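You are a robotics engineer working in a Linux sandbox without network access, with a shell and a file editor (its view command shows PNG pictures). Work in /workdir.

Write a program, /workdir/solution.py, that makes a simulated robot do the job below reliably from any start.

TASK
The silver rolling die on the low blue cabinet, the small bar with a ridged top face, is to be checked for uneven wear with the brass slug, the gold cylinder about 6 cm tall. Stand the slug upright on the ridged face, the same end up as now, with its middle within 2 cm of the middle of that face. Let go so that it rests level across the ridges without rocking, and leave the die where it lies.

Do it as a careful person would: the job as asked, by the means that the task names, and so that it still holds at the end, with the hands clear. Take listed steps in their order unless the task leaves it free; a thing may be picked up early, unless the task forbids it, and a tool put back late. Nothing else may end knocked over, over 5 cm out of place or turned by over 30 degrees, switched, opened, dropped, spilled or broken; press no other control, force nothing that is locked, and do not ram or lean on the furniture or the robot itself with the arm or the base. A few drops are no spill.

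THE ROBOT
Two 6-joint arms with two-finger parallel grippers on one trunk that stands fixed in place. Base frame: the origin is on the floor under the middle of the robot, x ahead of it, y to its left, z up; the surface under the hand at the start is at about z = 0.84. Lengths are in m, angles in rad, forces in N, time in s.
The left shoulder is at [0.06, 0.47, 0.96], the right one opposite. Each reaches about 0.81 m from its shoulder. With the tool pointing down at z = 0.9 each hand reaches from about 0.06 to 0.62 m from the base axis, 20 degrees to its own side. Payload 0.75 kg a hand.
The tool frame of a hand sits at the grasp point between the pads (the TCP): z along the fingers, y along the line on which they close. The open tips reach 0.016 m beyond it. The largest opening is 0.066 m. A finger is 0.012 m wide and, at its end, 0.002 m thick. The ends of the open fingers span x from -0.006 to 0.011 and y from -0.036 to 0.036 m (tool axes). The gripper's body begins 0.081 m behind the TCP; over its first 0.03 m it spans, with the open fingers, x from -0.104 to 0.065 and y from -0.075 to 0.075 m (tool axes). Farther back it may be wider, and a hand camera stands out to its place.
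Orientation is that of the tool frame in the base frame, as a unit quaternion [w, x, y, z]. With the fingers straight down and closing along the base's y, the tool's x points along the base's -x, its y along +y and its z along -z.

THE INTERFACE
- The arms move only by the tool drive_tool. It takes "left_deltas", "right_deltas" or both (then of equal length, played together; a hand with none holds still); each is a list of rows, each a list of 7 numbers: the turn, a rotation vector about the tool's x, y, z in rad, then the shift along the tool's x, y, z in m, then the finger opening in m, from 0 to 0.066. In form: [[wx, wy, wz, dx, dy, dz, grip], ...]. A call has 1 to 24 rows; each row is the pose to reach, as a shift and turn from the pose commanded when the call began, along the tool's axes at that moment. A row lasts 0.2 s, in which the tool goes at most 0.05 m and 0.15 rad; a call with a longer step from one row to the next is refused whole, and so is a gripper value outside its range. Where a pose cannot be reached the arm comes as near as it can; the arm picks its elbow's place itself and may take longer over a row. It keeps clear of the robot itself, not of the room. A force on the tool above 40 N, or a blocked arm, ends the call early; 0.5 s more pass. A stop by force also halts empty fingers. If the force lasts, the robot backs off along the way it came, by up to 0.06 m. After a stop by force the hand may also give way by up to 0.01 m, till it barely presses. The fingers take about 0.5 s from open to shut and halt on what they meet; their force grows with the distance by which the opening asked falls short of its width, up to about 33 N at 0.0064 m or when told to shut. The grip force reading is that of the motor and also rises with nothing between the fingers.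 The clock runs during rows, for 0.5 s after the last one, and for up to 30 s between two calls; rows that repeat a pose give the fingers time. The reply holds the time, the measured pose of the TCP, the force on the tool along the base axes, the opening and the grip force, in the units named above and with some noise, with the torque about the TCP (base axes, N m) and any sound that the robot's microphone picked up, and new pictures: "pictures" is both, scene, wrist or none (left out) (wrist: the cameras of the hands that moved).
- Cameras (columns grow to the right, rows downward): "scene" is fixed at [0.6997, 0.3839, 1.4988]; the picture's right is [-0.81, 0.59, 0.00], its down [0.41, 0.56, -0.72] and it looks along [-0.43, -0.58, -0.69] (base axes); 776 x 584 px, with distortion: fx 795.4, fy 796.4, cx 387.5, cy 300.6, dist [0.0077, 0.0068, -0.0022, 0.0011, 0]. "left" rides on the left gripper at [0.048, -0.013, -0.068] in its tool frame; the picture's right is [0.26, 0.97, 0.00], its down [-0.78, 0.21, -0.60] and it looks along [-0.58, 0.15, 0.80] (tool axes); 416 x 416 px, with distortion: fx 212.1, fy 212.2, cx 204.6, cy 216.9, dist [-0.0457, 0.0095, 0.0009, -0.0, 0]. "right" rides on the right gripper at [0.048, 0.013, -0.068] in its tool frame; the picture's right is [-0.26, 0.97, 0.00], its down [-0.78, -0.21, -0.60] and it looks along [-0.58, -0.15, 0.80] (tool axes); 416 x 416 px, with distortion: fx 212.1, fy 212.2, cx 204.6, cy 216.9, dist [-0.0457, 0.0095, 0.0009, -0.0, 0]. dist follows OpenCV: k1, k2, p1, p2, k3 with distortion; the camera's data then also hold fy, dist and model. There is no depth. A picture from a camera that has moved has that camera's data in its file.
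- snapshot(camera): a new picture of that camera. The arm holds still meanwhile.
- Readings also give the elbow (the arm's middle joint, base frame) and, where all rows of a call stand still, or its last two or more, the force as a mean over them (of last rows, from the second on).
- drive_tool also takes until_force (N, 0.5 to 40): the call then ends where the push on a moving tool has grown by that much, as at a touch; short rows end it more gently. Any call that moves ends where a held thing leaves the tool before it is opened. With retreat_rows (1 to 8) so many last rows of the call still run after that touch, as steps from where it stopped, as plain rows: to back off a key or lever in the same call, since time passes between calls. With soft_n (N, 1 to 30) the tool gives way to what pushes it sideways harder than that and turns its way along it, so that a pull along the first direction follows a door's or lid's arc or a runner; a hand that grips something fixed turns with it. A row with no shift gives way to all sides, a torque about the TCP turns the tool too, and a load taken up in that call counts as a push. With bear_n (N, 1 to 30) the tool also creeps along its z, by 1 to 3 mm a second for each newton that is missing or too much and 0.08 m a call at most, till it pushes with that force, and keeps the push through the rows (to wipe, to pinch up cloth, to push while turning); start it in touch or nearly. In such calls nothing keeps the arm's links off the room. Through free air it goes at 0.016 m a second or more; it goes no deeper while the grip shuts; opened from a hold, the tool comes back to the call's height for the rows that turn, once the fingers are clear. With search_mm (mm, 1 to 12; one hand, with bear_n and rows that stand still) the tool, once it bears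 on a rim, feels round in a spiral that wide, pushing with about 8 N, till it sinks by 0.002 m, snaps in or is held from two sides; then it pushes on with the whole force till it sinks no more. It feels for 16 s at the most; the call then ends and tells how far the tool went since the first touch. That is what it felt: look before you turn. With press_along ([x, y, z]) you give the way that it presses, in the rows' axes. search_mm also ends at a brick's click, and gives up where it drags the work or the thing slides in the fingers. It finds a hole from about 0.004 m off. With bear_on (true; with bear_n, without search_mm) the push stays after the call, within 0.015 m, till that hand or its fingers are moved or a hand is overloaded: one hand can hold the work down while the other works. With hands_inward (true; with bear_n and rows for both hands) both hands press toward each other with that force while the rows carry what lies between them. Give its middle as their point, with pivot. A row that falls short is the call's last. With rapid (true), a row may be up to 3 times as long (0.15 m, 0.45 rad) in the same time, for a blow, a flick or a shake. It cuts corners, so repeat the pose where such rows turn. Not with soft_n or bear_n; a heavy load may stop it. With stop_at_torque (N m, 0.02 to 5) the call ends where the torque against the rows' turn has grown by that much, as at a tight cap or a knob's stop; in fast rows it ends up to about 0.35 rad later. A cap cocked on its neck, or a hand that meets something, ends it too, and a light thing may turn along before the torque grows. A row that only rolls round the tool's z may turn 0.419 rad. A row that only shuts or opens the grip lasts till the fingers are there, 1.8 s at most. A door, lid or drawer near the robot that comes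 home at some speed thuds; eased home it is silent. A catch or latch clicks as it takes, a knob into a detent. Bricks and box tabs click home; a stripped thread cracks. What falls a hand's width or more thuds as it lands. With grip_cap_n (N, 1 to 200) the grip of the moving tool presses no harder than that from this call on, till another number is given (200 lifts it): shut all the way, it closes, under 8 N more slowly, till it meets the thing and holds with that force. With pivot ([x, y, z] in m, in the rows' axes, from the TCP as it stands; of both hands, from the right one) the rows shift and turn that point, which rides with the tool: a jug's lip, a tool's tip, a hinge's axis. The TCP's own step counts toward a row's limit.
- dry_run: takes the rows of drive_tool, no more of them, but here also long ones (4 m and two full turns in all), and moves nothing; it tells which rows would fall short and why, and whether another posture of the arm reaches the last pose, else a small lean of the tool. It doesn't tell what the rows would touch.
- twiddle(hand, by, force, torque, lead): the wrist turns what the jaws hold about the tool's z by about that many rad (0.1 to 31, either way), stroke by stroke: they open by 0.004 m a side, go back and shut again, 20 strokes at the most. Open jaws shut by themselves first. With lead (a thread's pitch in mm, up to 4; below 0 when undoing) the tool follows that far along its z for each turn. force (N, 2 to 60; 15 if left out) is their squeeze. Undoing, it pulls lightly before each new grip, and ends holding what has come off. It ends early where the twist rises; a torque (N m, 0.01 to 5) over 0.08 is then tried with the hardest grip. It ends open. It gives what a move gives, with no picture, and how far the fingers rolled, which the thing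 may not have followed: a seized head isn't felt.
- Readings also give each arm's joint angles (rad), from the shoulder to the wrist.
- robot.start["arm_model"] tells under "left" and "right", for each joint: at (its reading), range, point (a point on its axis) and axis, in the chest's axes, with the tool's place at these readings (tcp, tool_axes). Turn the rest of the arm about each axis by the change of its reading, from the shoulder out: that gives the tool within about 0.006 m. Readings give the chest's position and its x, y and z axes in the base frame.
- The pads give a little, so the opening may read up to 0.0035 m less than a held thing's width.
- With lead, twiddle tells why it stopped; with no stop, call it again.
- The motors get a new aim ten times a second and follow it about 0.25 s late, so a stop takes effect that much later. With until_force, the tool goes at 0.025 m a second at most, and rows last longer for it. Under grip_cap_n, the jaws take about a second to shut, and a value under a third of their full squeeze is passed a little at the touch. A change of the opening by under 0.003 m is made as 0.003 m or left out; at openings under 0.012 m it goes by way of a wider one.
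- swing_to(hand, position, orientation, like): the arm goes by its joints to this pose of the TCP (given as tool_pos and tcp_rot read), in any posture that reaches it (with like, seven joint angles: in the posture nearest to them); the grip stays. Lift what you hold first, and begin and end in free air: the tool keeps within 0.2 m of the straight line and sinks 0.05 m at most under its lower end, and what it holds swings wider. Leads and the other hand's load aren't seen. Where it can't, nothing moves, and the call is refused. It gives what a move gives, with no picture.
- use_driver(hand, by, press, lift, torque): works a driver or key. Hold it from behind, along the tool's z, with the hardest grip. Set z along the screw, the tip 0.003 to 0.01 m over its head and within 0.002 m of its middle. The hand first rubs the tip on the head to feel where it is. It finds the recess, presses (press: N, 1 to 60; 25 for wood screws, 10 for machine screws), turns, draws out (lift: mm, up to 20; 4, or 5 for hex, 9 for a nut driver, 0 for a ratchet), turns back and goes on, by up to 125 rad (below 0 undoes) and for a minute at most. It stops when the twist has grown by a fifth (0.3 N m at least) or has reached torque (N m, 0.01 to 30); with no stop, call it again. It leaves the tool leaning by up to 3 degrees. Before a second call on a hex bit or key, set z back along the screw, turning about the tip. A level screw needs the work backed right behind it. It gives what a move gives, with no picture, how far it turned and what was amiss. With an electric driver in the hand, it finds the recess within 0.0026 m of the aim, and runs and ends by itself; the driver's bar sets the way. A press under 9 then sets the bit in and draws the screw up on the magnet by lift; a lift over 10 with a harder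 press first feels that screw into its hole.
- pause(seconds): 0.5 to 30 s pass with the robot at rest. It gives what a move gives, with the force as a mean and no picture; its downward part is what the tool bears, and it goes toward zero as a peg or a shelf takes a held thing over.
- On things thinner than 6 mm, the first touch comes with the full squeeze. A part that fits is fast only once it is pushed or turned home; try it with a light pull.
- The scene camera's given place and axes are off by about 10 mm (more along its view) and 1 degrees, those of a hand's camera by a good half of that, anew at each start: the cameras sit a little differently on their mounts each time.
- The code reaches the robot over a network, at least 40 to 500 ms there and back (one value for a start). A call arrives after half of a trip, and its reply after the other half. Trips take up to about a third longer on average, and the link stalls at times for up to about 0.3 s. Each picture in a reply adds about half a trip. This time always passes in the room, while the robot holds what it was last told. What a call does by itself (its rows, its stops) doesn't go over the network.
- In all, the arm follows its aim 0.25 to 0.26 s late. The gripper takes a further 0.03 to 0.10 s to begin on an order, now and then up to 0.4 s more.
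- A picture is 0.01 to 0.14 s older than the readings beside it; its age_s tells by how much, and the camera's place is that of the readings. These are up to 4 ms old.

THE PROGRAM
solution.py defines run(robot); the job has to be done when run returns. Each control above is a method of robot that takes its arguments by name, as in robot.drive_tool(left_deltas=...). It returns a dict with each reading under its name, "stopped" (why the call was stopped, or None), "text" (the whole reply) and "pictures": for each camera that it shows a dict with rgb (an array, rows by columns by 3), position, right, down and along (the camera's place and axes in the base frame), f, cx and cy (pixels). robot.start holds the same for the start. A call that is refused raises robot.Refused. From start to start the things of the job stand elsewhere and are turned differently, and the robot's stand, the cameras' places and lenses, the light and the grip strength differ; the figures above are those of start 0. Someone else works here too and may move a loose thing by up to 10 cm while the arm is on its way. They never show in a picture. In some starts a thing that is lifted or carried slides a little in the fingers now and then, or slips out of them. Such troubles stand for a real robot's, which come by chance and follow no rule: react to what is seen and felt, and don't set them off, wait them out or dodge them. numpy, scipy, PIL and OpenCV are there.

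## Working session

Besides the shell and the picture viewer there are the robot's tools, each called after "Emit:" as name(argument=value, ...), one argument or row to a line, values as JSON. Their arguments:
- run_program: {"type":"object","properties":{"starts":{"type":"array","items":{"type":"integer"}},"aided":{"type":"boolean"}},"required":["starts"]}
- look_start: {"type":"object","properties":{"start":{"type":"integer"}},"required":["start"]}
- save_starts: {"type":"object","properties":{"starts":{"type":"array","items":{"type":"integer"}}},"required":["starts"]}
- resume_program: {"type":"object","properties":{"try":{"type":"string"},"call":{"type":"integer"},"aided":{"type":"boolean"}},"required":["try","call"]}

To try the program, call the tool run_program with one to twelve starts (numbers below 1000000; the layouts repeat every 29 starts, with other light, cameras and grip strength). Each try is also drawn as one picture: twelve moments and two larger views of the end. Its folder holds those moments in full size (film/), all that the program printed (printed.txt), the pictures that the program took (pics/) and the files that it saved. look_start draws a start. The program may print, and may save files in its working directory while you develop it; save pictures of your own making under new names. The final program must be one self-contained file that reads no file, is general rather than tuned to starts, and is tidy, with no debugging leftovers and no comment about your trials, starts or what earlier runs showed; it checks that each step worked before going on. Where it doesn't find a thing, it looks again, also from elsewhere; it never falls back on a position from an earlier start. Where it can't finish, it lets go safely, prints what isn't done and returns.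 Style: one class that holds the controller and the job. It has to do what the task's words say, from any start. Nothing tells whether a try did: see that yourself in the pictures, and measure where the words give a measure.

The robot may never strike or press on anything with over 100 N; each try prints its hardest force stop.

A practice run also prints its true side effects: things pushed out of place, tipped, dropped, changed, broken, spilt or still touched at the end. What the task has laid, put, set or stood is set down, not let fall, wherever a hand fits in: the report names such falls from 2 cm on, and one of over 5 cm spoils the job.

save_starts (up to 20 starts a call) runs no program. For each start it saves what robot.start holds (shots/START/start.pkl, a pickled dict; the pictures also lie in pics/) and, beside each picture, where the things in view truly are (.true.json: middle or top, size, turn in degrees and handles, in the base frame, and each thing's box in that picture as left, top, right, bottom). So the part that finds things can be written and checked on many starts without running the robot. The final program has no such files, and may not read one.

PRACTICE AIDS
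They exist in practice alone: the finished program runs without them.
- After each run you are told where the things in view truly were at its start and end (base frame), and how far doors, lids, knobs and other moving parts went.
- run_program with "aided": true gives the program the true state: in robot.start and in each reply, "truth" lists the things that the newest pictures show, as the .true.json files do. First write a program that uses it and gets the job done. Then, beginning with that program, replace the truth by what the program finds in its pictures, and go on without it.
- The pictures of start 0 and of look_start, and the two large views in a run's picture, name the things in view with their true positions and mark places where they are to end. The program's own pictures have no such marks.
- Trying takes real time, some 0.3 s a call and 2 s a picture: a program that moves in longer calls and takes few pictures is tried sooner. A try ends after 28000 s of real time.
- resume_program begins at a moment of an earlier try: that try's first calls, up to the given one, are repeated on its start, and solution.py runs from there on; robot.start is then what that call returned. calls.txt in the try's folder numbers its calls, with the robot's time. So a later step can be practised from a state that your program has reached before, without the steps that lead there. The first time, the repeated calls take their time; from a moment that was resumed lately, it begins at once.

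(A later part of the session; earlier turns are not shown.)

```bash
cd /workdir && ls . dev && cat dev/job.py
```

```text
.:
dev
pics
runs
shots
solution.py
start0

dev:
aided1.py
aided2.py
aided3.py
build.sh
cands.pkl
chroma.py
crops.py
data.py
faults.py
fits.pkl
grips.pkl
job.py
job_v1.py
job_v2.py
kin.py
logwrap.py
multi.py
ov.py
pic.py
s.png
scan.py
see.py
sheet.py
show.py
slide.py
sysid.py
t1.py
t10.py
t11.py
t12.py
t13.py
t14.py
t15.py
t16.py
t17.py
t18.py
t19.py
t2.py
t20.py
t3.py
t4.py
t5.py
t6.py
t7.py
t8.py
t9.py
wrist2.pkl
"""Stand the brass slug on the middle of the rolling die's ridged face.

Things are found by fitting the outlines of their shapes to the pictures. The
scene camera gives their rough places. The hand camera guides the grasp and the
setting down: it sees slug and die from the fingers, so that the error of the
arm's readings drops out.
"""
import itertools
from types import SimpleNamespace

import cv2
import numpy as np
from scipy import ndimage
from scipy.spatial.transform import Rotation

UP = np.array([0.0, 0.0, 1.0])
TABLE = 0.84
SLUG_RADIUS, SLUG_HEIGHT, SLUG_CHAMFER = 0.015, 0.06, 0.002
DIE_SIZE = np.array([0.10, 0.04, 0.022])
PLATE_SIZE = np.array([0.11, 0.06, 0.014])

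RING = np.array([[np.cos(a), np.sin(a), 0] for a in np.radians(np.arange(0, 360, 10))])
CUBE = np.array(list(itertools.product((-0.5, 0.5), repeat=3)))
SHAPES = {
    'slug': np.vstack([RING * (SLUG_RADIUS - inset) + end * UP * (SLUG_HEIGHT / 2 - SLUG_CHAMFER + inset)
                       for end in (-1, 1) for inset in (0, SLUG_CHAMFER)]),
    'die': CUBE * DIE_SIZE,
    'plate': CUBE * PLATE_SIZE,
}
FACE = np.moveaxis(np.mgrid[-0.042:0.042:42j, -0.016:0.016:41j, 0:1][..., 0], 0, -1)
CELL = 0.004
GRID = np.moveaxis(np.mgrid[0.16:0.92:CELL, -0.56:0.4:CELL, 0:1][..., 0], 0, -1)
GOOD_FIT = 0.45

OPEN = 0.066
WORK_TILT = np.radians(35)
LIFT_RADIUS = 0.66    # from the shoulder; the slug is drawn in to here before it is lifted
CARRY_RADIUS = 0.70   # the farthest that an arm bears the slug
CARRY_HEIGHT = 0.04   # of the slug's foot over the cabinet
TOLERANCE = 0.013     # between the middles of slug and die
ATTEMPTS = 8


def turn(axis, angle):
    return Rotation.from_euler(axis, angle).as_matrix()


def apart(a, b):
    """Level distance between points."""
    return np.linalg.norm(a[..., :2] - b[..., :2], axis=-1)


def thing_at(kind, centre, axes):
    return SimpleNamespace(kind=kind, centre=centre, axes=axes, score=0.0)


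def foot_of(slug):
    return slug.centre - slug.axes[:, 2] * SLUG_HEIGHT / 2


def face_of(die):
    return die.centre + die.axes[:, 2] * DIE_SIZE[2] / 2


def clearance(points, blocks):
    """Level distance from each point to the nearest block, up to 0.1 m."""
    gaps = [np.full(points.shape[:-1], 0.1)]
    for block in blocks:
        beyond = np.abs((points - block.centre) @ block.axes) - SHAPES[block.kind].max(axis=0)
        gaps.append(np.linalg.norm(beyond[..., :2].clip(0), axis=-1))
    return np.min(gaps, axis=0)


def view_of(picture):
    """Camera model and colour maps. Warmth is high on brass, nil on steel, low on blue paint."""
    logs = np.log(cv2.GaussianBlur(picture['rgb'].astype(np.float32), (0, 0), 0.8) + 6)
    light = logs.mean(axis=2)
    warmth = (logs[..., 0] + logs[..., 1]) / 2 - logs[..., 2]
    neutral = np.abs(warmth) < 0.2
    warmth -= np.median(warmth[neutral & (light <= np.median(light[neutral]))])
    behind_slug = np.where(ndimage.maximum_filter(warmth, 5) > 0.4, np.nan, 0).astype(np.float32)
    return SimpleNamespace(
        origin=np.array(picture['position']),
        axes=np.array([picture['right'], picture['down'], picture['along']]),
        focal=np.array([picture['f'], picture.get('fy', picture['f'])]),
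        centre=np.array([picture['cx'], picture['cy']]),
        dist=picture.get('dist', np.zeros(5)),
        warmth=warmth,
        gold=np.clip(warmth / 0.5, -0.2, 1),
        grey=np.clip(1 + warmth / 0.4, 0, 1.1) + behind_slug,
        light=light + behind_slug)


def project(view, points):
    local = (points - view.origin) @ view.axes.T
    flat = local[..., :2] / np.maximum(local[..., 2:], 0.005)
    k1, k2, p1, p2, k3 = view.dist
    near, skew = np.clip(flat, -1.5, 1.5), np.array([p2, p1])
    r2 = (near ** 2).sum(axis=-1, keepdims=True)
    bent = flat * (1 + r2 * (k1 + r2 * (k2 + r2 * k3))) + 2 * near * (near @ skew)[..., None] + r2 * skew
    return bent * view.focal + view.centre


def sample(image, pixels):
    """Values at these pixels, NaN outside the picture."""
    places = np.clip(pixels, -9, 9999).astype(np.float32).reshape(len(pixels), -1, 2)
    return cv2.remap(image, places, None, cv2.INTER_LINEAR, borderValue=np.nan).reshape(pixels.shape[:-1])


def on_level(view, point, height):
    """Where the line of sight through a point meets that height."""
    return view.origin + (point - view.origin) * (height - view.origin[2]) / (point[2] - view.origin[2])


def rim(view, corners, count):
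    """Points along the outline of a convex body, and their outward normals in the picture."""
    pixels = project(view, corners)
    hull = cv2.convexHull(pixels.astype(np.float32), returnPoints=False)[:, 0]
    hull = np.r_[hull, hull[0]]
    sides = np.diff(pixels[hull], axis=0)
    length = np.linalg.norm(sides, axis=1) + 1e-9
    place = np.interp((np.arange(count) + 0.5) / count * length.sum(),
                      np.r_[0, np.cumsum(length)], np.arange(len(hull)))
    side, share = place.astype(int), place[:, None] % 1
    points = corners[hull[side]] * (1 - share) + corners[hull[side + 1]] * share
    return points, (sides / length[:, None])[side, ::-1] * [1, -1]


def outline(view, thing):
    """The rim of a thing and, for a block, that of its top face."""
    corners = thing.centre + SHAPES[thing.kind] @ thing.axes.T
    if thing.kind == 'slug':
        return rim(view, corners, 90)
    return tuple(map(np.vstack, zip(rim(view, corners, 60), rim(view, corners[1::2], 60))))


def contrast(view, kind, inside, outside):
    if kind == 'slug':
        return sample(view.gold, inside) - sample(view.gold, outside)
    shade = np.abs(sample(view.light, inside) - sample(view.light, outside)).clip(0, 0.5)
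    return sample(view.grey, inside) - sample(view.grey, outside) + shade / 2


def rate(view, thing):
    """Up to 1, by how well the picture bears out a thing's outline and colour."""
    points, normals = outline(view, thing)
    pixels, middle = project(view, points), project(view, thing.centre)
    step = contrast(view, thing.kind, pixels - 2 * normals, pixels + 2 * normals)
    colour = sample(view.gold if thing.kind == 'slug' else view.grey,
                    middle + (pixels - middle)[:, None] * np.linspace(0.2, 0.9, 6)[:, None])
    seen = np.isfinite(step)
    if seen.mean() < 0.3 or np.isnan(colour).all():
        return 0.0
    edges = np.clip(step[seen] / 0.3, -1, 1).sum() / (seen.sum() + 0.3 * (~seen).sum())
    return edges * np.nanmean(np.clip(colour / 0.5, 0, 1))


def fit(view, guess, leeway):
    """Draw a guessed thing onto the edges within about leeway (m), near its height and lean."""
    thing = thing_at(guess.kind, guess.centre, guess.axes)
    lean_play = 0.07 if guess.kind == 'slug' else 0.02
    for reach in np.geomspace(leeway * view.focal[0] / np.linalg.norm(guess.centre - view.origin), 1.2, 11):
        points, normals = outline(view, thing)
        pixels = project(view, points)
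        steps = np.linspace(-2.5, 2.5, 21) * reach
        across = pixels[:, None] + steps[:, None] * normals[:, None]
        half = max(1.0, reach / 4) * normals[:, None]
        edge = np.nan_to_num(contrast(view, thing.kind, across - half, across + half)).clip(0) ** 3
        edge = edge * np.exp(-0.5 * (steps / reach) ** 2)
        offset = edge @ steps / (edge.sum(axis=1) + 1e-12)
        weight = edge.max(axis=1) / (edge.max(axis=1) + 0.15 ** 3)
        weight *= 0.3 / (1 + (reach / 3) ** 2) / (1 + (offset / reach) ** 2)
        shifted = project(view, points[:, None] + 1e-4 * np.eye(3)) - pixels[:, None]
        slope = (shifted * normals[:, None]).sum(axis=2) / 1e-4
        jacobian = np.c_[slope, np.cross(points - thing.centre, slope)]
        axis = thing.axes[:, 2]
        prior = np.diag([1e3, 1e3, 0.012 ** -2, 1, 1, 1])
        prior[3:, 3:] += (np.eye(3) - np.outer(axis, axis)) / lean_play ** 2
        back = np.r_[0, 0, guess.centre[2] - thing.centre[2], np.cross(axis, guess.axes[:, 2])]
        change = np.linalg.solve(jacobian.T @ (weight[:, None] * jacobian) + prior,
                                 jacobian.T @ (weight * offset) + prior @ back)
        thing.centre = thing.centre + change[:3]
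        thing.axes = Rotation.from_rotvec(change[3:]).as_matrix() @ thing.axes
    thing.score = rate(view, thing)
    return thing


def track(view, guess):
    return max((fit(view, guess, leeway) for leeway in (0.003, 0.006, 0.011)), key=lambda thing: thing.score)


def upright(thing):
    return turn('z', np.arctan2(thing.axes[1, 0], thing.axes[0, 0]))


def ridged(view, die):
    """Whether fine stripes run along the top face. From afar or from the side they may not show."""
    light = sample(view.light, project(view, face_of(die) + FACE @ die.axes.T))
    ripple = (2 * light[:, 2:-2] - light[:, :-4] - light[:, 4:]).reshape(7, 6, -1).mean(axis=1)
    return np.mean(np.abs(ripple) > 0.05) > max(0.1, np.isfinite(ripple).mean() / 2)


def cabinet_top(view):
    """The cells of GRID within the largest stretch of blue."""
    blue = ndimage.binary_opening(sample(view.warmth, project(view, GRID + TABLE * UP)) < -0.15, iterations=2)
    labels, count = ndimage.label(ndimage.binary_dilation(blue, iterations=5))
    top = np.zeros(blue.shape, np.uint8)
    if count:
        largest = blue & (labels == np.argmax(np.bincount(labels[blue])))
        cv2.fillConvexPoly(top, cv2.convexHull(cv2.findNonZero(largest.astype(np.uint8))), 1)
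    return ndimage.binary_dilation(top, iterations=3)


def guesses(view, kind, floor, region):
    """Likely places in a region of GRID, where slices through the picture match the footprint."""
    shape = SHAPES[kind]
    height = np.ptp(shape[:, 2])
    mask = np.clip(view.gold * 1.5 if kind == 'slug' else (view.grey - 0.4) * 2, 0, 1)
    slices = [sample(mask, project(view, GRID + UP * (floor + height * share))) for share in (0.1, 0.5, 0.9)]
    footprint = np.nan_to_num((np.fmin.reduce(slices) + slices[2]) / 2, nan=0.3)
    yaws = np.radians([0] if kind == 'slug' else np.arange(0, 180, 10))
    matches = []
    for yaw in yaws:
        inside = np.zeros((43, 43), np.uint8)
        corners = (shape @ turn('z', yaw).T)[:, 1::-1] / CELL + 21
        cv2.fillConvexPoly(inside, cv2.convexHull(np.round(corners * 16).astype(np.int32)), 1, shift=4)
        border = cv2.dilate(inside, np.ones((7, 7), np.uint8)) - inside
        matches.append(cv2.filter2D(footprint, -1, inside / inside.sum() - border / border.sum()))
    best, which = np.max(matches, axis=0), np.argmax(matches, axis=0)
    peaks = np.argwhere((best == ndimage.maximum_filter(best, 9)) & (best > 0.1) & region)
    peaks = sorted(map(tuple, peaks), key=lambda peak: -best[peak])[:7]
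    return [thing_at(kind, GRID[peak] + UP * (floor + height / 2), turn('z', yaws[which[peak]])) for peak in peaks]


def search(view, kind, floor, region, expected=()):
    """Things of a kind, the best first. What shows no ridges and fits a plate as well is not the die."""
    found = []
    for guess in [*expected, *guesses(view, kind, floor, region)]:
        thing = track(view, guess)
        rival = 0.0
        if kind == 'die' and ridged(view, thing):
            thing.score += 0.15
        elif kind == 'die':
            plate = thing_at('plate', on_level(view, thing.centre, guess.centre[2] - 0.004), upright(thing))
            rival = track(view, plate).score
        if thing.score > max(GOOD_FIT, rival + 0.05):
            found.append((thing.score - max(rival, 0.4) / 2, thing))
    return [thing for _, thing in sorted(found, key=lambda entry: -entry[0])]


class SlugOnDie:
    """Arm controller and job.

    A pose is [x, y, z, tilt, roll]: the tool stays in the upright plane through its shoulder,
    tilted outward from straight down. A step that fails raises RuntimeError, or LookupError
    where a thing is not seen.
    """

    def __init__(self, robot):
        self.robot = robot
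        self.troubles = RuntimeError, LookupError, robot.Refused
        self.reply = self.start = robot.start
        chest, axes = np.array(self.reply['chest position']), np.array(self.reply['chest axes'])
        self.arms = []
        for name, model in self.start['arm_model'].items():
            points = chest + np.array([*model['point'][1::2][:3], model['tcp']]) @ axes
            self.arm = SimpleNamespace(name=name, shoulder=points[0], grip=OPEN,
                                       links=np.linalg.norm(np.diff(points, axis=0), axis=1),
                                       sag=np.array([0, 0.008, 0, 0, 0]))
            self.arm.command = self.tool()
            self.arms.append(self.arm)
        self.tilt = self.roll = 0.0
        self.slug = self.die = None
        self.held = None       # the slug in the tool's frame
        self.taken_from = None
        self.plumb = UP        # the standing slug's axis, as the arm's readings have it
        self.middle = None     # of the cabinet's top
        self.blocks = []       # what lies on the cabinet, in the frame in which the slug was last seen
        self.mistaken = []     # what the scene camera showed and a hand camera did not

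    # The arm

    def tool(self):
        w, x, y, z = self.reply[self.arm.name + '_tcp_rot']
        return np.array(self.reply[self.arm.name + '_tool_pos']), Rotation.from_quat([x, y, z, w]).as_matrix()

    def radius(self, point):
        return apart(point, self.arm.shoulder)

    def outward(self, point):
        return np.r_[point[:2] - self.arm.shoulder[:2], 0] / self.radius(point)

    def pose_of(self, place, axes):
        out = self.outward(place)
        axes = turn('z', -np.arctan2(out[1], out[0])) @ axes
        tilt = np.arctan2(axes[0, 2], -axes[2, 2])
        axes = turn('y', tilt - np.pi) @ axes
        return np.r_[place, tilt, np.arctan2(axes[1, 0], axes[0, 0])]

    def pose(self):
        return self.pose_of(*self.tool())

    def joints(self, pose):
        """Waist, shoulder, elbow, wrist and roll for a pose."""
        upper, fore, hand = self.arm.links
        span, tilt = pose[:3] - self.arm.shoulder, pose[3]
        out, up = np.hypot(*span[:2]) - hand * np.sin(tilt), span[2] + hand * np.cos(tilt)
        bend = np.arccos(np.clip((out ** 2 + up ** 2 - upper ** 2 - fore ** 2) / (2 * upper * fore), -1, 0.99))
        lift = np.arctan2(up, out) + np.arctan2(fore * np.sin(bend), upper + fore * np.cos(bend))
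        return np.array([np.arctan2(span[1], span[0]), lift, bend, lift - bend - tilt + np.pi / 2, pose[4]])

    def frame(self, joints):
        """The tool's place and axes for these joints."""
        slopes, waist = joints[1] - np.cumsum([0, joints[2], joints[3]]), turn('z', joints[0])
< truncated lines 372-450 >
...4, 0.03)
        self.arm = working

    # Looking

    def look(self, camera='wrist'):
        self.drive([self.arm.command], camera)
        return view_of(self.reply['pictures'][self.arm.name if camera == 'wrist' else camera])

    def overviews(self):
        """Views of the whole cabinet top, and whether they are the scene camera's."""
        if self.reply is self.start:
            yield view_of(self.reply['pictures']['scene']), True
        self.park(self.arms)
        yield self.look('scene'), True
        for self.arm in self.arms:
            for ahead, aside in ((0.3, 0.2), (0.42, 0.3)):
                self.move(np.array([ahead, np.sign(self.arm.shoulder[1]) * aside, 1.1, 0.35, 0]), 0.04, 0.03)
                yield self.look(), False
            self.park([self.arm])

    def survey(self):
        """Find slug, die and plates roughly."""
        found, self.blocks = {}, []
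        for view, from_scene in self.overviews():
            top = cabinet_top(view)
            for kind in SHAPES:
                things = search(view, kind, TABLE, top)
                for thing in things:
                    thing.centre = on_level(view, thing.centre, TABLE + SHAPES[kind][:, 2].max())
                    thing.axes = upright(thing)
                things = [thing for thing in things if not from_scene or not any(
                    other.kind == kind and apart(other.centre, thing.centre) < 0.01 for other in self.mistaken)]
                if kind == 'plate':
                    self.blocks += [thing for thing in things if thing.score > 0.65]
                elif things:
                    found.setdefault(kind, things[0])
            if len(found) == 2:
                self.slug, self.die, self.middle = found['slug'], found['die'], GRID[top].mean(axis=0)
                self.blocks.append(self.die)
                return
        raise LookupError('not found: ' + ' and '.join(kind for kind in ('slug', 'die') if kind not in found))

    def refind(self, view, thing):
        """The thing in a hand camera's view, where it was or up to 0.15 m from there."""
        floor = thing.centre[2] - SHAPES[thing.kind][:, 2].max()
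        guess = thing_at(thing.kind, thing.centre, upright(thing))
        found = search(view, thing.kind, floor, apart(GRID, thing.centre) < 0.15, [guess])
        if not found:
            raise LookupError(f'the {self.arm.name} hand camera does not show the {thing.kind}')
        return found[0]

    def inspect(self, thing):
        """Look at a thing from close above."""
        for _ in range(3):
            self.move(self.short_of(np.r_[thing.centre[:2], TABLE], 0.11, 0.15), 0.035, 0.02)
            view = self.look()
            try:
                before, thing = thing, self.refind(view, thing)
            except LookupError:
                self.mistaken.append(thing)
                raise
            if apart(before.centre, thing.centre) < 0.05:
                break
        return view, thing

    def watch_slug(self):
        """Look how the slug sits in the fingers."""
        view = self.look()
        place, axes = self.tool()
        expected = [thing_at('slug', place + axes @ self.held.centre - drop * UP, axes @ self.held.axes)
                    for drop in (0, 0.012)]
        self.slug = max((track(view, guess) for guess in expected), key=lambda slug: slug.score)
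        if self.slug.score < GOOD_FIT:
            raise RuntimeError('the slug is not seen between the fingers')
        self.held = thing_at('slug', (self.slug.centre - place) @ axes, axes.T @ self.slug.axes)
        return view

    # The job

    def free_spot(self):
        """A clear place on the cabinet within easy reach of both arms."""
        reach = np.max([apart(GRID, arm.shoulder) for arm in self.arms], axis=0)
        merit = (np.minimum(clearance(GRID, self.blocks), 0.06) - 3 * (reach - LIFT_RADIUS + 0.02).clip(0)
                 - 0.1 * apart(GRID, self.middle))
        return GRID[np.unravel_index(np.argmax(merit), merit.shape)]

    def choose_arm(self):
        """Choose hand and tilt; gives a place to pass the slug over if no hand reaches both things."""
        def stretch(arm):
            return max(apart(self.slug.centre, arm.shoulder) - 0.035, apart(self.die.centre, arm.shoulder))

        taker, placer = (min(self.arms, key=lambda arm: apart(thing.centre, arm.shoulder))
                         for thing in (self.slug, self.die))
        self.arm, spot = min(self.arms, key=stretch), None
        if stretch(self.arm) > CARRY_RADIUS:
            self.arm = placer
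            if apart(self.slug.centre, placer.shoulder) > CARRY_RADIUS + 0.035:
                self.arm, spot = taker, self.free_spot()
        self.choose_tilt([self.slug.centre, self.die.centre if spot is None else spot])
        self.park([arm for arm in self.arms if arm is not self.arm])
        return spot

    def least_tilt(self, point, bend):
        """The steepest hand that leaves the elbow bent this much over a point."""
        tilts = np.radians(np.arange(17, 59))
        return next((tilt for tilt in tilts if self.joints(np.r_[point[:2], TABLE + 0.08, tilt, 0])[2] > bend),
                    tilts[-1])

    def choose_tilt(self, places):
        self.tilt, self.roll = max(WORK_TILT, *(self.least_tilt(place, 0.85) for place in places)), 0.0

    def align(self, axis, wanted):
        """The tilt and roll that turn an axis, riding with the tool, onto the wanted one."""
        pose, spin = self.pose(), np.cross(axis, wanted)
        out = self.outward(pose)
        return pose[3] - spin @ np.cross(UP, out), pose[4] + spin @ out / np.sin(pose[3])

    def straighten(self, normal, spot):
        """Choose tilt and roll so that the held slug will stand square on a surface; False if it does."""
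        if self.slug.axes[:, 2] @ normal > np.cos(np.radians(4.5)):
            return False
        self.tilt, self.roll = np.clip(self.align(self.slug.axes[:, 2], normal),
                                       [self.least_tilt(spot, 0.62), -0.6], [1.15, 0.6])
        return True

    def grasp_point(self):
        """Above the slug's middle, and high enough for the gripper's body to clear the die."""
        height = max(0.039, 0.034 + 0.065 * np.sin(self.tilt) - 0.081 * np.cos(self.tilt))
        return foot_of(self.slug) + self.slug.axes[:, 2] * height

    def grasp(self):
        """Shut the fingers on the slug. They shut too far where it lies behind the pads: then take it less deep."""
        for back, least in ((-0.002, 0.025), (0.003, 0.024), (0.008, 0.021)):
            for _ in range(3):
                self.move(self.short_of(self.grasp_point(), back, 0), 0.008, 0.004)
                self.slug = track(self.look(), self.slug)
                if self.slug.score < GOOD_FIT:
                    raise LookupError('the slug is not between the fingers')
                if np.linalg.norm(self.short_of(self.grasp_point(), back, 0)[:3] - self.pose()[:3]) < 0.005:
                    break
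            width = self.set_grip(0.0)
            if least < width < 2 * SLUG_RADIUS + 0.004:
                return
            self.set_grip(OPEN)
        raise RuntimeError(f'the fingers shut to {width * 1e3:.0f} mm, which is not the slug')

    def pick(self, destination):
        rough = self.slug
        view, self.slug = self.inspect(rough)
        self.choose_tilt([self.slug.centre, destination])
        if apart(rough.centre, self.slug.centre) > 0.05:
            self.blocks = []
        self.blocks = [thing_at(block.kind, block.centre + self.slug.centre - rough.centre, block.axes)
                       for block in self.blocks]
        self.blocks += search(view, 'plate', foot_of(self.slug)[2], apart(GRID, self.slug.centre) < 0.15)
        for _ in range(3):
            self.move(self.short_of(self.grasp_point(), 0.045, 0.04), 0.02, 0.008)
            before, self.slug = self.slug, self.refind(self.look(), self.slug)
            if apart(before.centre, self.slug.centre) < 0.02:
                break
        self.roll = np.clip(self.align(UP, self.slug.axes[:, 2])[1], -0.2, 0.2)
        self.grasp()
        place, axes = self.tool()
        self.held = thing_at('slug', (self.slug.centre - place) @ axes * [1, 0, 1], axes.T @ self.slug.axes)
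        self.arm.sag = self.arm.sag + self.load_sag()
        self.taken_from, self.plumb = foot_of(self.slug), self.slug.axes[:, 2]
        self.watch_slug()

    def holding_at(self, foot):
        """The pose that brings the held slug's foot to a point."""
        pose = np.r_[foot, self.tilt, self.roll]
        for _ in range(3):
            pose[:3] = foot - self.frame(self.joints(pose))[1] @ foot_of(self.held)
        return pose

    def draw_in(self):
        """Slide the slug to where the arm can lift it, clear of other things and of the cabinet's raised edge."""
        def merit(way):
            toward_edge = (way[-1, 1] - foot[1]) * np.sign(foot[1] - self.middle[1])
            return min(clearance(way, self.blocks).min(), 0.035, 0.025 - toward_edge) - 0.1 * apart(way[-1], foot)

        foot = foot_of(self.slug)
        excess = self.radius(foot) - LIFT_RADIUS
        if excess < 0.005 or clearance(foot, [self.die]) < 0.005:
            return
        ways = [np.linspace(foot, foot - turn('z', angle) @ self.outward(foot) * excess / np.cos(angle), 12)[2:]
                for angle in np.radians(np.arange(-50, 51, 5))]
        self.glide(self.holding_at(max(ways, key=merit)[-1]), 0.005)
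        self.watch_slug()
        self.taken_from = np.r_[foot_of(self.slug)[:2], self.taken_from[2]]

    def lift(self):
        self.draw_in()
        rise = CARRY_HEIGHT - (DIE_SIZE[2] if clearance(self.taken_from, [self.die]) < 0.005 else 0)
        self.move(self.holding_at(self.taken_from + rise * UP), 0.012, 0.005)
        self.watch_slug()
        if foot_of(self.slug)[2] < self.taken_from[2] + rise - 0.025:
            raise RuntimeError('the slug did not come up with the hand')

    def carry(self, foot):
        """Take the slug's foot to a point, rising first."""
        pose, goal = self.pose(), self.holding_at(foot)
        if pose[2] < goal[2] - 0.02:
            self.move(np.r_[pose[:2], goal[2], pose[3:]], 0.012, 0.005)
        self.move(goal, 0.016, 0.005)

    def centre_over_die(self):
        """Bring the slug upright over the middle of the face, seeing both in one picture."""
        back = 0.025
        for count in range(8):
            face, gap = face_of(self.die), CARRY_HEIGHT - DIE_SIZE[2] if back else 0.01
            if self.joints(self.holding_at(face))[2] < 0.55:
                raise RuntimeError(f'the die lies beyond the reach of the {self.arm.name} arm')
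            self.carry(face - back * self.outward(face) + gap * UP)
            try:
                self.die = self.refind(self.watch_slug(), self.die)
            except LookupError:
                if back > 0.1:
                    raise
                back = 0.12
                continue
            leaning = self.straighten(self.die.axes[:, 2], face)
            if not back and not leaning and apart(foot_of(self.slug), face_of(self.die)) < 0.003 + 0.001 * count:
                return
            back = 0 if back < 0.1 and apart(face, face_of(self.die)) < 0.03 else 0.025
        if apart(foot_of(self.slug), face_of(self.die)) > TOLERANCE:
            raise RuntimeError('the slug could not be brought over the middle of the die')

    def set_down(self, spot):
        """Lower the slug till the hand stops following."""
        self.move(self.holding_at(spot + 0.006 * UP), 0.006, 0.004)
        sag, goal = self.arm.sag, self.holding_at(spot - 0.01 * UP)
        for _ in range(5):
            self.glide(goal, 0.003)
            self.arm.sag = sag
            if self.pose()[2] - goal[2] > 0.006:
                break
            goal[2] -= 0.007

    def let_go(self):
        """Ease the arm so that it does not jolt, open, and draw back clear of the slug."""
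        if self.held:
            self.unload()
            self.drive([self.frame(self.joints(self.pose()) + self.arm.sag)])
        if self.arm.grip != OPEN and self.set_grip(OPEN) < OPEN - 0.01:
            self.set_grip(OPEN)
        pose = self.pose()
        if pose[2] < TABLE + 0.13:
            way = np.r_[UP - self.outward(pose), 0, 0]
            self.move(pose + 0.05 * way, 0.01, 0.02)
            self.move(pose + 0.11 * way, 0.025, 0.02)

    def check(self, view, tolerance):
        """Make sure that the slug stands on the middle of the die; gives its distance from there."""
        self.slug, self.die = self.refind(view, self.slug), self.refind(view, self.die)
        foot, face = foot_of(self.slug), face_of(self.die)
        if abs(foot[2] - face[2]) > 0.016 or self.slug.axes[:, 2] @ self.die.axes[:, 2] < np.cos(np.radians(15)):
            raise RuntimeError('the slug does not stand on the die')
        offset = apart(on_level(view, foot, face[2]), face)
        if offset > tolerance:
            raise RuntimeError(f'the slug stands {offset * 1e3:.0f} mm off the middle')
        return offset

    def put_on_table(self, spot):
        self.carry(spot + CARRY_HEIGHT * UP)
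        self.watch_slug()
        self.straighten(self.plumb, spot)
        self.set_down(spot)
        self.let_go()

    def attempt(self):
        """One go at the job; False if it only passed the slug over to the other arm's side."""
        self.survey()
        spot = self.choose_arm()
        if spot is not None:
            self.pick(spot)
            self.lift()
            self.put_on_table(np.r_[spot[:2], self.taken_from[2]])
            return False
        self.die = self.inspect(self.die)[1]
        self.pick(self.die.centre)
        self.lift()
        self.centre_over_die()
        self.set_down(face_of(self.die))
        self.check(self.watch_slug(), TOLERANCE + 0.005)
        self.let_go()
        offset = self.check(self.look(), TOLERANCE)
        print(f'Done: the slug stands on the die, {offset * 1e3:.0f} mm from the middle of its face.')
        return True

    def recover(self):
        """Put back what is held, or else set it down where it is, and get the hand clear."""
        for step in (lambda: self.held and self.put_on_table(self.taken_from),
                     lambda: self.held and self.set_down(np.r_[foot_of(self.slug)[:2], self.taken_from[2]]),
                     self.let_go):
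            try:
                step()
            except self.troubles as trouble:
                print(f'While letting go: {trouble}.')

    def run(self):
        for _ in range(ATTEMPTS):
            try:
                if self.attempt():
                    return
            except self.troubles as trouble:
                print(f'Starting over: {trouble}.')
                self.recover()
        print('Not done: the slug does not stand on the middle of the die.')


def run(robot):
    SlugOnDie(robot).run()
```

```bash
cd /workdir && cat dev/build.sh dev/logwrap.py dev/faults.py dev/data.py dev/pic.py dev/t18.py dev/t19.py dev/t20.py dev/t15.py
```

```text
#!/bin/bash
cd /workdir
if [ -n "$1" ]; then (cat dev/job.py dev/logwrap.py; echo "FAULTS = $1"; echo "CAP = ${2:-3}"; cat dev/faults.py) > solution.py; else cat dev/job.py dev/logwrap.py > solution.py; fi
python -c "import solution"


# ---- development wrapper ----
import pickle as _pk, sys as _sys, time as _time
class _Rec:
    def __init__(s, robot):
        s._r = robot; s.Refused = robot.Refused; s.start = robot.start; s.log = []
        s._add('start', {}, robot.start)
    def _add(s, name, kw, r):
        d = dict(r); d['pictures'] = {c: dict(p, rgb=cv2.imencode('.png', np.ascontiguousarray(p['rgb']))[1]) for c, p in (r.get('pictures') or {}).items()}
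        f = _sys._getframe(2); st = []; goal = None
        while f is not None:
            if isinstance(f.f_locals.get('self'), SlugOnDie):
                st.append(f.f_code.co_name); job = f.f_locals['self']
                if f.f_code.co_name == 'glide': goal = f.f_locals['goal']
            f = f.f_back
        tag = '.'.join(x for x in st[::-1] if x not in ('g', 'run', 'attempt', 'drive', 'glide', 'look'))
        s.log.append(dict(name=name, kw=kw, reply=d, tag=tag, stack=st))
        line = '#%d %.1f %s' % (len(s.log) - 1, r['time_s'], tag)
        if st:
            h = job.arm.name; old = job.reply; job.reply = r; p = job.pose(); job.reply = old
            line += ' %s w%.1f F%.0f' % (h[0], r[h + '_width'] * 1e3, np.linalg.norm(r[h + '_contact_force']))
            if goal is not None: line += ' err %s r%.3f t%.0f/%.0f' % (np.round((p - goal)[:3] * 1e3).astype(int), job.radius(goal), *np.degrees(goal[3:]))
        if d['pictures']:
            line += ' ' + ' '.join('%s %s t%s' % (x['name'][-4:].strip(), np.round(np.array(x['centre']) * 1e3).astype(int), x.get('tilt')) for x in r.get('truth', []) if x['name'] in ('brass slug', 'rolling die'))
        if r.get('stopped'): line += ' STOP ' + r['stopped'][:150]
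        print(line)
    def __getattr__(s, name):
        def call(**kw):
            r = getattr(s._r, name)(**kw); s._add(name, kw, r); return r
        return call
def _spy(name):
    f = getattr(SlugOnDie, name)
    def g(self, *a):
        r = f(self, *a); t = r if name == 'refind' else self.slug
        for t in ([self.slug, self.die] if name == 'survey' else [t]):
            print('     saw', t.kind, np.round(t.centre * 1e3).astype(int), 'lean', np.round(np.degrees(t.axes[:2, 2]), 1), 'yaw %.0f score %.2f' % (np.degrees(np.arctan2(t.axes[1, 0], t.axes[0, 0])), t.score), np.round(self.held.centre * 1e3, 1) if name == 'watch_slug' else '')
        return r
    setattr(SlugOnDie, name, g)
for _n in ('survey', 'refind', 'watch_slug'): _spy(_n)
_run = run
def run(robot):
    old = _sys.stdout; _sys.stdout = open('out.txt', 'w', buffering=1); rec = _Rec(robot)
    try: _run(rec)
    finally:
        _sys.stdout = old; _pk.dump(rec.log, open('log.pkl', 'wb'))
        print(' / '.join(l[:110] for l in open('out.txt').read().strip().split('\n') if l[0] not in '# '))

# ---- injected faults (development only) ----
_state = {}
def _dir(self):
    rng = np.random.default_rng(int(self.start['left_tool_pos'][0] * 1e4) + int(self.start['left_contact_force'][1] * 10) + 50)
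    a = rng.uniform(0, 2 * np.pi); return np.array([np.cos(a), np.sin(a), 0])
def _fault(self):
    x = [t for t in self.start['truth'] if t['name'] == 'brass slug'][0]['centre'][0]
    return FAULTS.get(round(x * 1000), '')
def _hook(name, fn):
    f = getattr(SlugOnDie, name)
    def g(self, *a): return fn(self, lambda: f(self, *a), *a)
    setattr(SlugOnDie, name, g)
def _once(self, k):
    if k in _fault(self) and (id(self), k) not in _state:
        _state[id(self), k] = 1; print('FAULT', k, np.round(_dir(self), 1)); return True
def _survey(self, f):
    f()
    if _once(self, 'A'): self.slug.centre = self.slug.centre + 0.1 * _dir(self)
def _inspect(self, f, thing):
    v, t = f()
    if thing.kind == 'die' and _once(self, 'B'): t.centre = t.centre + 0.1 * _dir(self)
    if thing.kind == 'slug' and _once(self, 'a'): t.centre = t.centre + 0.08 * _dir(self)
    return v, t
def _carry(self, f, foot):
    for k in 'CD':
        if _once(self, k):
            real = self.robot
            class P:
                def drive_tool(s, **kw):
                    self.robot = real
                    rows = kw[self.arm.name + '_deltas']; n = len(rows)
                    if k == 'C':
                        for r in rows[n // 3: n // 3 + 2]: r[6] = 0.034
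                        return real.drive_tool(**kw)
                    r = real.drive_tool(grip_cap_n=CAP, **kw)
                    real.drive_tool(grip_cap_n=200, **{self.arm.name + '_deltas': [[0] * 7] * 2})
                    return r
            self.robot = P()
    f()
def _centre(self, f):
    f()
    if _once(self, 'E'): self.die.centre = self.die.centre + 0.025 * self.die.axes[:, 0]; _state['skip'] = 1
    if _once(self, 'F'): self.die.centre = self.die.centre + 0.03 * self.die.axes[:, 1]
def _check(self, f, *a):
    if not _state.pop('skip', 0): return f()
_hook('survey', _survey); _hook('inspect', _inspect); _hook('carry', _carry); _hook('centre_over_die', _centre); _hook('check', _check)
import pickle,json,cv2,numpy as np,glob
def shots(s):
    d=pickle.load(open(f'/workdir/shots/{s}/start.pkl','rb'))
    th=json.load(open(f'/workdir/shots/{s}/pics/000_scene.true.json'))['things']
    return d,th
def log(run):
    L=pickle.load(open(f'/workdir/runs/{run}/log.pkl','rb'))
    for e in L:
        for p in e['reply']['pictures'].values(): p['rgb']=cv2.imdecode(p['rgb'],1)
    return L
import sys,cv2,numpy as np
sys.path.insert(0,'/workdir/dev')
from data import *
ims=[]; cache={}
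for a in sys.argv[1:]:
    run,ns=a.split(':'); L=log(run)
    for n in ns.split(','):
        e=L[int(n)]
        for c,p in e['reply']['pictures'].items():
            if int(n)==0 and c!='scene': continue
            im=p['rgb'][::-1,::-1,::-1].copy() if c!='scene' else cv2.resize(p['rgb'][:,96:680,::-1],(416,416))
            cv2.putText(im,run[9:]+':'+n,(5,20),0,0.6,(0,0,255),2); ims.append(im)
while len(ims)%4: ims.append(ims[0]*0)
cv2.imwrite('/workdir/dev/s.png',np.vstack([np.hstack(ims[i:i+4]) for i in range(0,len(ims),4)]))
# candidates for the die in logged pictures, with their rivals
import sys,cv2,numpy as np,re,os,pickle
sys.path.insert(0,'/workdir/dev')
from data import *
from job import *
out=[]
def cands(v,region,exp,c,tag,run):
    C=[]
    for g in [*exp,*guesses(v,'die',TABLE,region)]:
        t=track(v,g)
        if t.score<0.3: continue
        pl=track(v,thing_at('plate', on_level(v, t.centre, g.centre[2] - 0.004), upright(t)))
        C.append(dict(s=t.score,dz=t.centre[2]-0.851,rs=pl.score,rdz=pl.centre[2]-0.847,rg=ridged(v,t),err=apart(on_level(v,t.centre,.851),c)))
    out.append(dict(run=run,tag=tag,C=C))
truth={s:[t for t in shots(s)[1] if t['name']=='rolling die'][0] for s in range(29)}
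for run in sorted(os.listdir('runs')):
    if run[:3] not in ('011','012','013','014','016'): continue
    L=pickle.load(open(f'runs/{run}/log.pkl','rb')); T=truth[int(run[9:])%29]; c=np.array(T['centre']); seen=set()
    for i,e in enumerate(L):
        tag=e['tag'] if i else 'scene'
        tag={'inspect':'inspect','':'final','scene':'scene','check':'final','survey.overviews':'lookout'}.get(tag,'over' if 'centre_over' in tag else None)
        for cam,p in e['reply']['pictures'].items():
            if tag is None or tag in seen or (tag=='scene')!=(cam=='scene'): continue
            seen.add(tag); p['rgb']=cv2.imdecode(p['rgb'],1); v=view_of(p)
            g=thing_at('die',c,turn('z',np.radians(T['yaw'])))
            if tag in('scene','lookout'): cands(v,cabinet_top(v),[],c,tag,run)
            else: cands(v,apart(GRID,c)<0.2,[g],c,tag,run)
for s in range(40):
    d,th=shots(s); v=view_of(d['pictures']['scene']); cands(v,cabinet_top(v),[],np.array(truth[s%29]['centre']),'scene','shot%d'%s)
pickle.dump(out,open('dev/cands.pkl','wb')); print(len(out))
import pickle,numpy as np
O=pickle.load(open('/workdir/dev/cands.pkl','rb'))
for tag in ('scene','inspect','over','final','lookout'):
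    T=[max([c for c in o['C'] if c['err']<0.045],key=lambda c:c['s']+.15*c['rg'],default=None) for o in O if o['tag']==tag]
    print(tag,len(T),'missing',sum(t is None for t in T)); T=[t for t in T if t]
    for k in ('s','dz','rs','rdz'): print('  ',k,np.percentile([t[k] for t in T],[0,5,50,95,100]).round(3))
for sig in (9,0.1,0.07,0.05,0.04):
  f=lambda s,dz:s*np.exp(-.5*(dz/sig)**2)
  for tags in (('scene','lookout'),('inspect','over','final')):
    tm=[];ts=[];gap=[];fa=[]
    for o in O:
        if o['tag'] not in tags: continue
        R=[]
        for c in o['C']:
            s=f(c['s'],c['dz'])+.15*c['rg']; r=0 if c['rg'] else f(c['rs'],c['rdz']); R.append((s-max(r,.4)/2,s,s-r,c['err']<0.045))
        t=max([r for r in R if r[3]],default=None); F=[r for r in R if not r[3] and r[1]>.45 and r[2]>0.0]
        if t: tm.append(t[2]); ts.append(t[1]); gap.append(t[0]-max([r[0] for r in F],default=0))
        fa.append(len(F)>0)
    print(sig,tags[0],'margin',np.sort(tm)[:4].round(2),'score',np.sort(ts)[:4].round(2),'gap',np.sort(gap)[:4].round(2),'false %.2f'%np.mean(fa))
import pickle,numpy as np
O=pickle.load(open('/workdir/dev/cands.pkl','rb'))
f=lambda s,dz:s*np.exp(-.5*(dz/.05)**2); A=[]; FS=[]
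for o in O:
    R=[]
    for c in o['C']:
        s=f(c['s'],c['dz'])+.15*c['rg']; r=0 if c['rg'] else f(c['rs'],c['rdz']); R.append((s-max(r,.4)/2,s,s-r,c['err']<0.045,c['rg'],c['err']))
    t=max([r for r in R if r[3]],default=None); F=[r for r in R if not r[3] and r[1]>.45 and r[2]>0.0]
    if F: FS.append((max(r[1] for r in F),o['run'],o['tag']))
    if t is None: print('missing',o['run'],np.round(sorted(R)[-2:],2))
    elif F: A.append((t[0]-max(F)[0],o['run'],o['tag'],np.round(t,2),np.round(max(F),2)))
for a in sorted(A,key=lambda a:a[0])[:9]: print(*a[1:])
print(sorted(FS)[-12:]); print(np.percentile([x[0] for x in FS],[25,50,75,90]))
import sys,cv2,numpy as np,pickle
sys.path.insert(0,'/workdir/dev')
from job import *
from data import *
for s in range(40):
    d,th=shots(s); v=view_of(d['pictures']['scene']); top=cabinet_top(v)
    o=[]
    for kind,name in (('slug','brass slug'),('die','rolling die')):
        c=np.array([t for t in th if t['name']==name][0]['centre'])
        f=search(v,kind,TABLE,top)
        o.append(' '.join('%s%.2f%s'%('' if apart(on_level(v,t.centre,c[2]),c)<0.045 else 'X',t.rank,'R' if kind=='die' and ridged(v,t) else '') for t in f))
    print(s,' | '.join(o))
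```

```bash
cd /workdir && sed -n 290,385p dev/job.py; ls runs | tail -30
```

```text
    def outward(self, point):
        return np.r_[point[:2] - self.arm.shoulder[:2], 0] / self.radius(point)

    def pose_of(self, place, axes):
        out = self.outward(place)
        axes = turn('z', -np.arctan2(out[1], out[0])) @ axes
        tilt = np.arctan2(axes[0, 2], -axes[2, 2])
        axes = turn('y', tilt - np.pi) @ axes
        return np.r_[place, tilt, np.arctan2(axes[1, 0], axes[0, 0])]

    def pose(self):
        return self.pose_of(*self.tool())

    def joints(self, pose):
        """Waist, shoulder, elbow, wrist and roll for a pose."""
        upper, fore, hand = self.arm.links
        span, tilt = pose[:3] - self.arm.shoulder, pose[3]
        out, up = np.hypot(*span[:2]) - hand * np.sin(tilt), span[2] + hand * np.cos(tilt)
        bend = np.arccos(np.clip((out ** 2 + up ** 2 - upper ** 2 - fore ** 2) / (2 * upper * fore), -1, 0.99))
        lift = np.arctan2(up, out) + np.arctan2(fore * np.sin(bend), upper + fore * np.cos(bend))
        return np.array([np.arctan2(span[1], span[0]), lift, bend, lift - bend - tilt + np.pi / 2, pose[4]])

    def frame(self, joints):
        """The tool's place and axes for these joints."""
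        slopes, waist = joints[1] - np.cumsum([0, joints[2], joints[3]]), turn('z', joints[0])
        place = self.arm.shoulder + waist @ [self.arm.links @ np.cos(slopes), 0, self.arm.links @ np.sin(slopes)]
        return place, waist @ turn('y', np.pi / 2 - slopes[2]) @ turn('z', joints[4])

    def lead(self):
        """How far the command is ahead of each joint."""
        return self.joints(self.pose_of(*self.arm.command)) - self.joints(self.pose())

    def drive(self, frames, pictures='none'):
        """Command the tool through these frames; False if it was stopped."""
        origin, basis = self.arm.command
        rows = [np.zeros(6)]
        for place, axes in frames:
            row, last = np.r_[Rotation.from_matrix(basis.T @ axes).as_rotvec(), (place - origin) @ basis], rows[-1]
            count = int(1 + max(np.linalg.norm((row - last)[:3]) / 0.13, np.linalg.norm((row - last)[3:]) / 0.045))
            rows += list(np.linspace(last, row, count + 1)[1:])
        rows = rows[1:25]
        deltas = [[*row.tolist(), self.arm.grip] for row in rows]
        self.reply = self.robot.drive_tool(pictures=pictures, **{self.arm.name + '_deltas': deltas})
        if self.reply['stopped']:
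            self.arm.command = self.tool()
        else:
            self.arm.command = origin + basis @ rows[-1][3:], basis @ Rotation.from_rotvec(rows[-1][:3]).as_matrix()
        if self.held and self.reply[self.arm.name + '_width'] < SLUG_RADIUS:
            self.unload()
            raise RuntimeError('the slug slipped out of the fingers')
        return not self.reply['stopped']

    def glide(self, goal, step):
        """Go straight to a pose, leading each joint by its friction and its sag."""
        start, lead = self.pose(), self.lead()
        first = joints = self.joints(start)
        way = goal - start
        count = int(np.clip(np.ceil(max(np.linalg.norm(way[:3]) / step, np.linalg.norm(way[3:]) / 0.09)), 1, 20))
        frames = []
        for pose in np.linspace(start, goal, count + 1)[1:]:
            change = self.joints(pose) - joints
            joints = joints + change
            friction = np.array([3.5, 4 + 26 * self.radius(pose) + 5 * bool(self.held), 8.5, 5.5, 4]) * 1e-3
            lead += np.clip(np.abs(change) / 0.002, 0, 1) * (self.arm.sag + np.sign(change) * friction - lead)
            frames.append(self.frame(joints + lead))
        if self.drive(frames):
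            lead = self.lead()
            slid = (np.sign(change) * (self.joints(self.pose()) - first) > 0.004) & (np.abs(change) > 0.002)
            sag = np.where(slid, lead - np.sign(change) * friction,
                           np.clip(self.arm.sag, lead - friction, lead + friction))
            self.arm.sag = np.clip(sag, [-0.01, -0.005, -0.02, -0.02, -0.01], [0.01, 0.034, 0.02, 0.02, 0.01])

    def move(self, goal, step, within):
        for _ in range(4):
            self.glide(goal, step)
            miss = np.linalg.norm(self.pose()[:3] - goal[:3])
            if miss < within:
                return
        if miss > within + 0.012:
            raise RuntimeError(f'the {self.arm.name} hand stayed {miss * 1e3:.0f} mm short of its aim')

    def set_grip(self, opening):
        self.arm.grip = opening
        self.drive([self.arm.command] * 4)
        return self.reply[self.arm.name + '_width']

    def load_sag(self):
        """What the slug's weight adds to the joints' sag."""
        return np.array([0, 0.018 * self.radius(self.pose()), 0, 0, 0])

    def unload(self):
        self.held = None
        self.arm.sag = self.arm.sag - self.load_sag()

    def short_of(self, point, back, up):
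        """The working pose that far short of a point and above it."""
013_start124
013_start125
014_start116
014_start119
014_start120
014_start139
014_start149
014_start178
015_start10
015_start11
015_start12
015_start13
015_start14
015_start15
015_start6
015_start7
015_start8
015_start9
016_start120945
016_start264890
016_start399018
016_start418236
016_start50321
016_start582113
016_start655321
016_start731004
016_start7777
016_start847772
016_start903457
016_start976543
```

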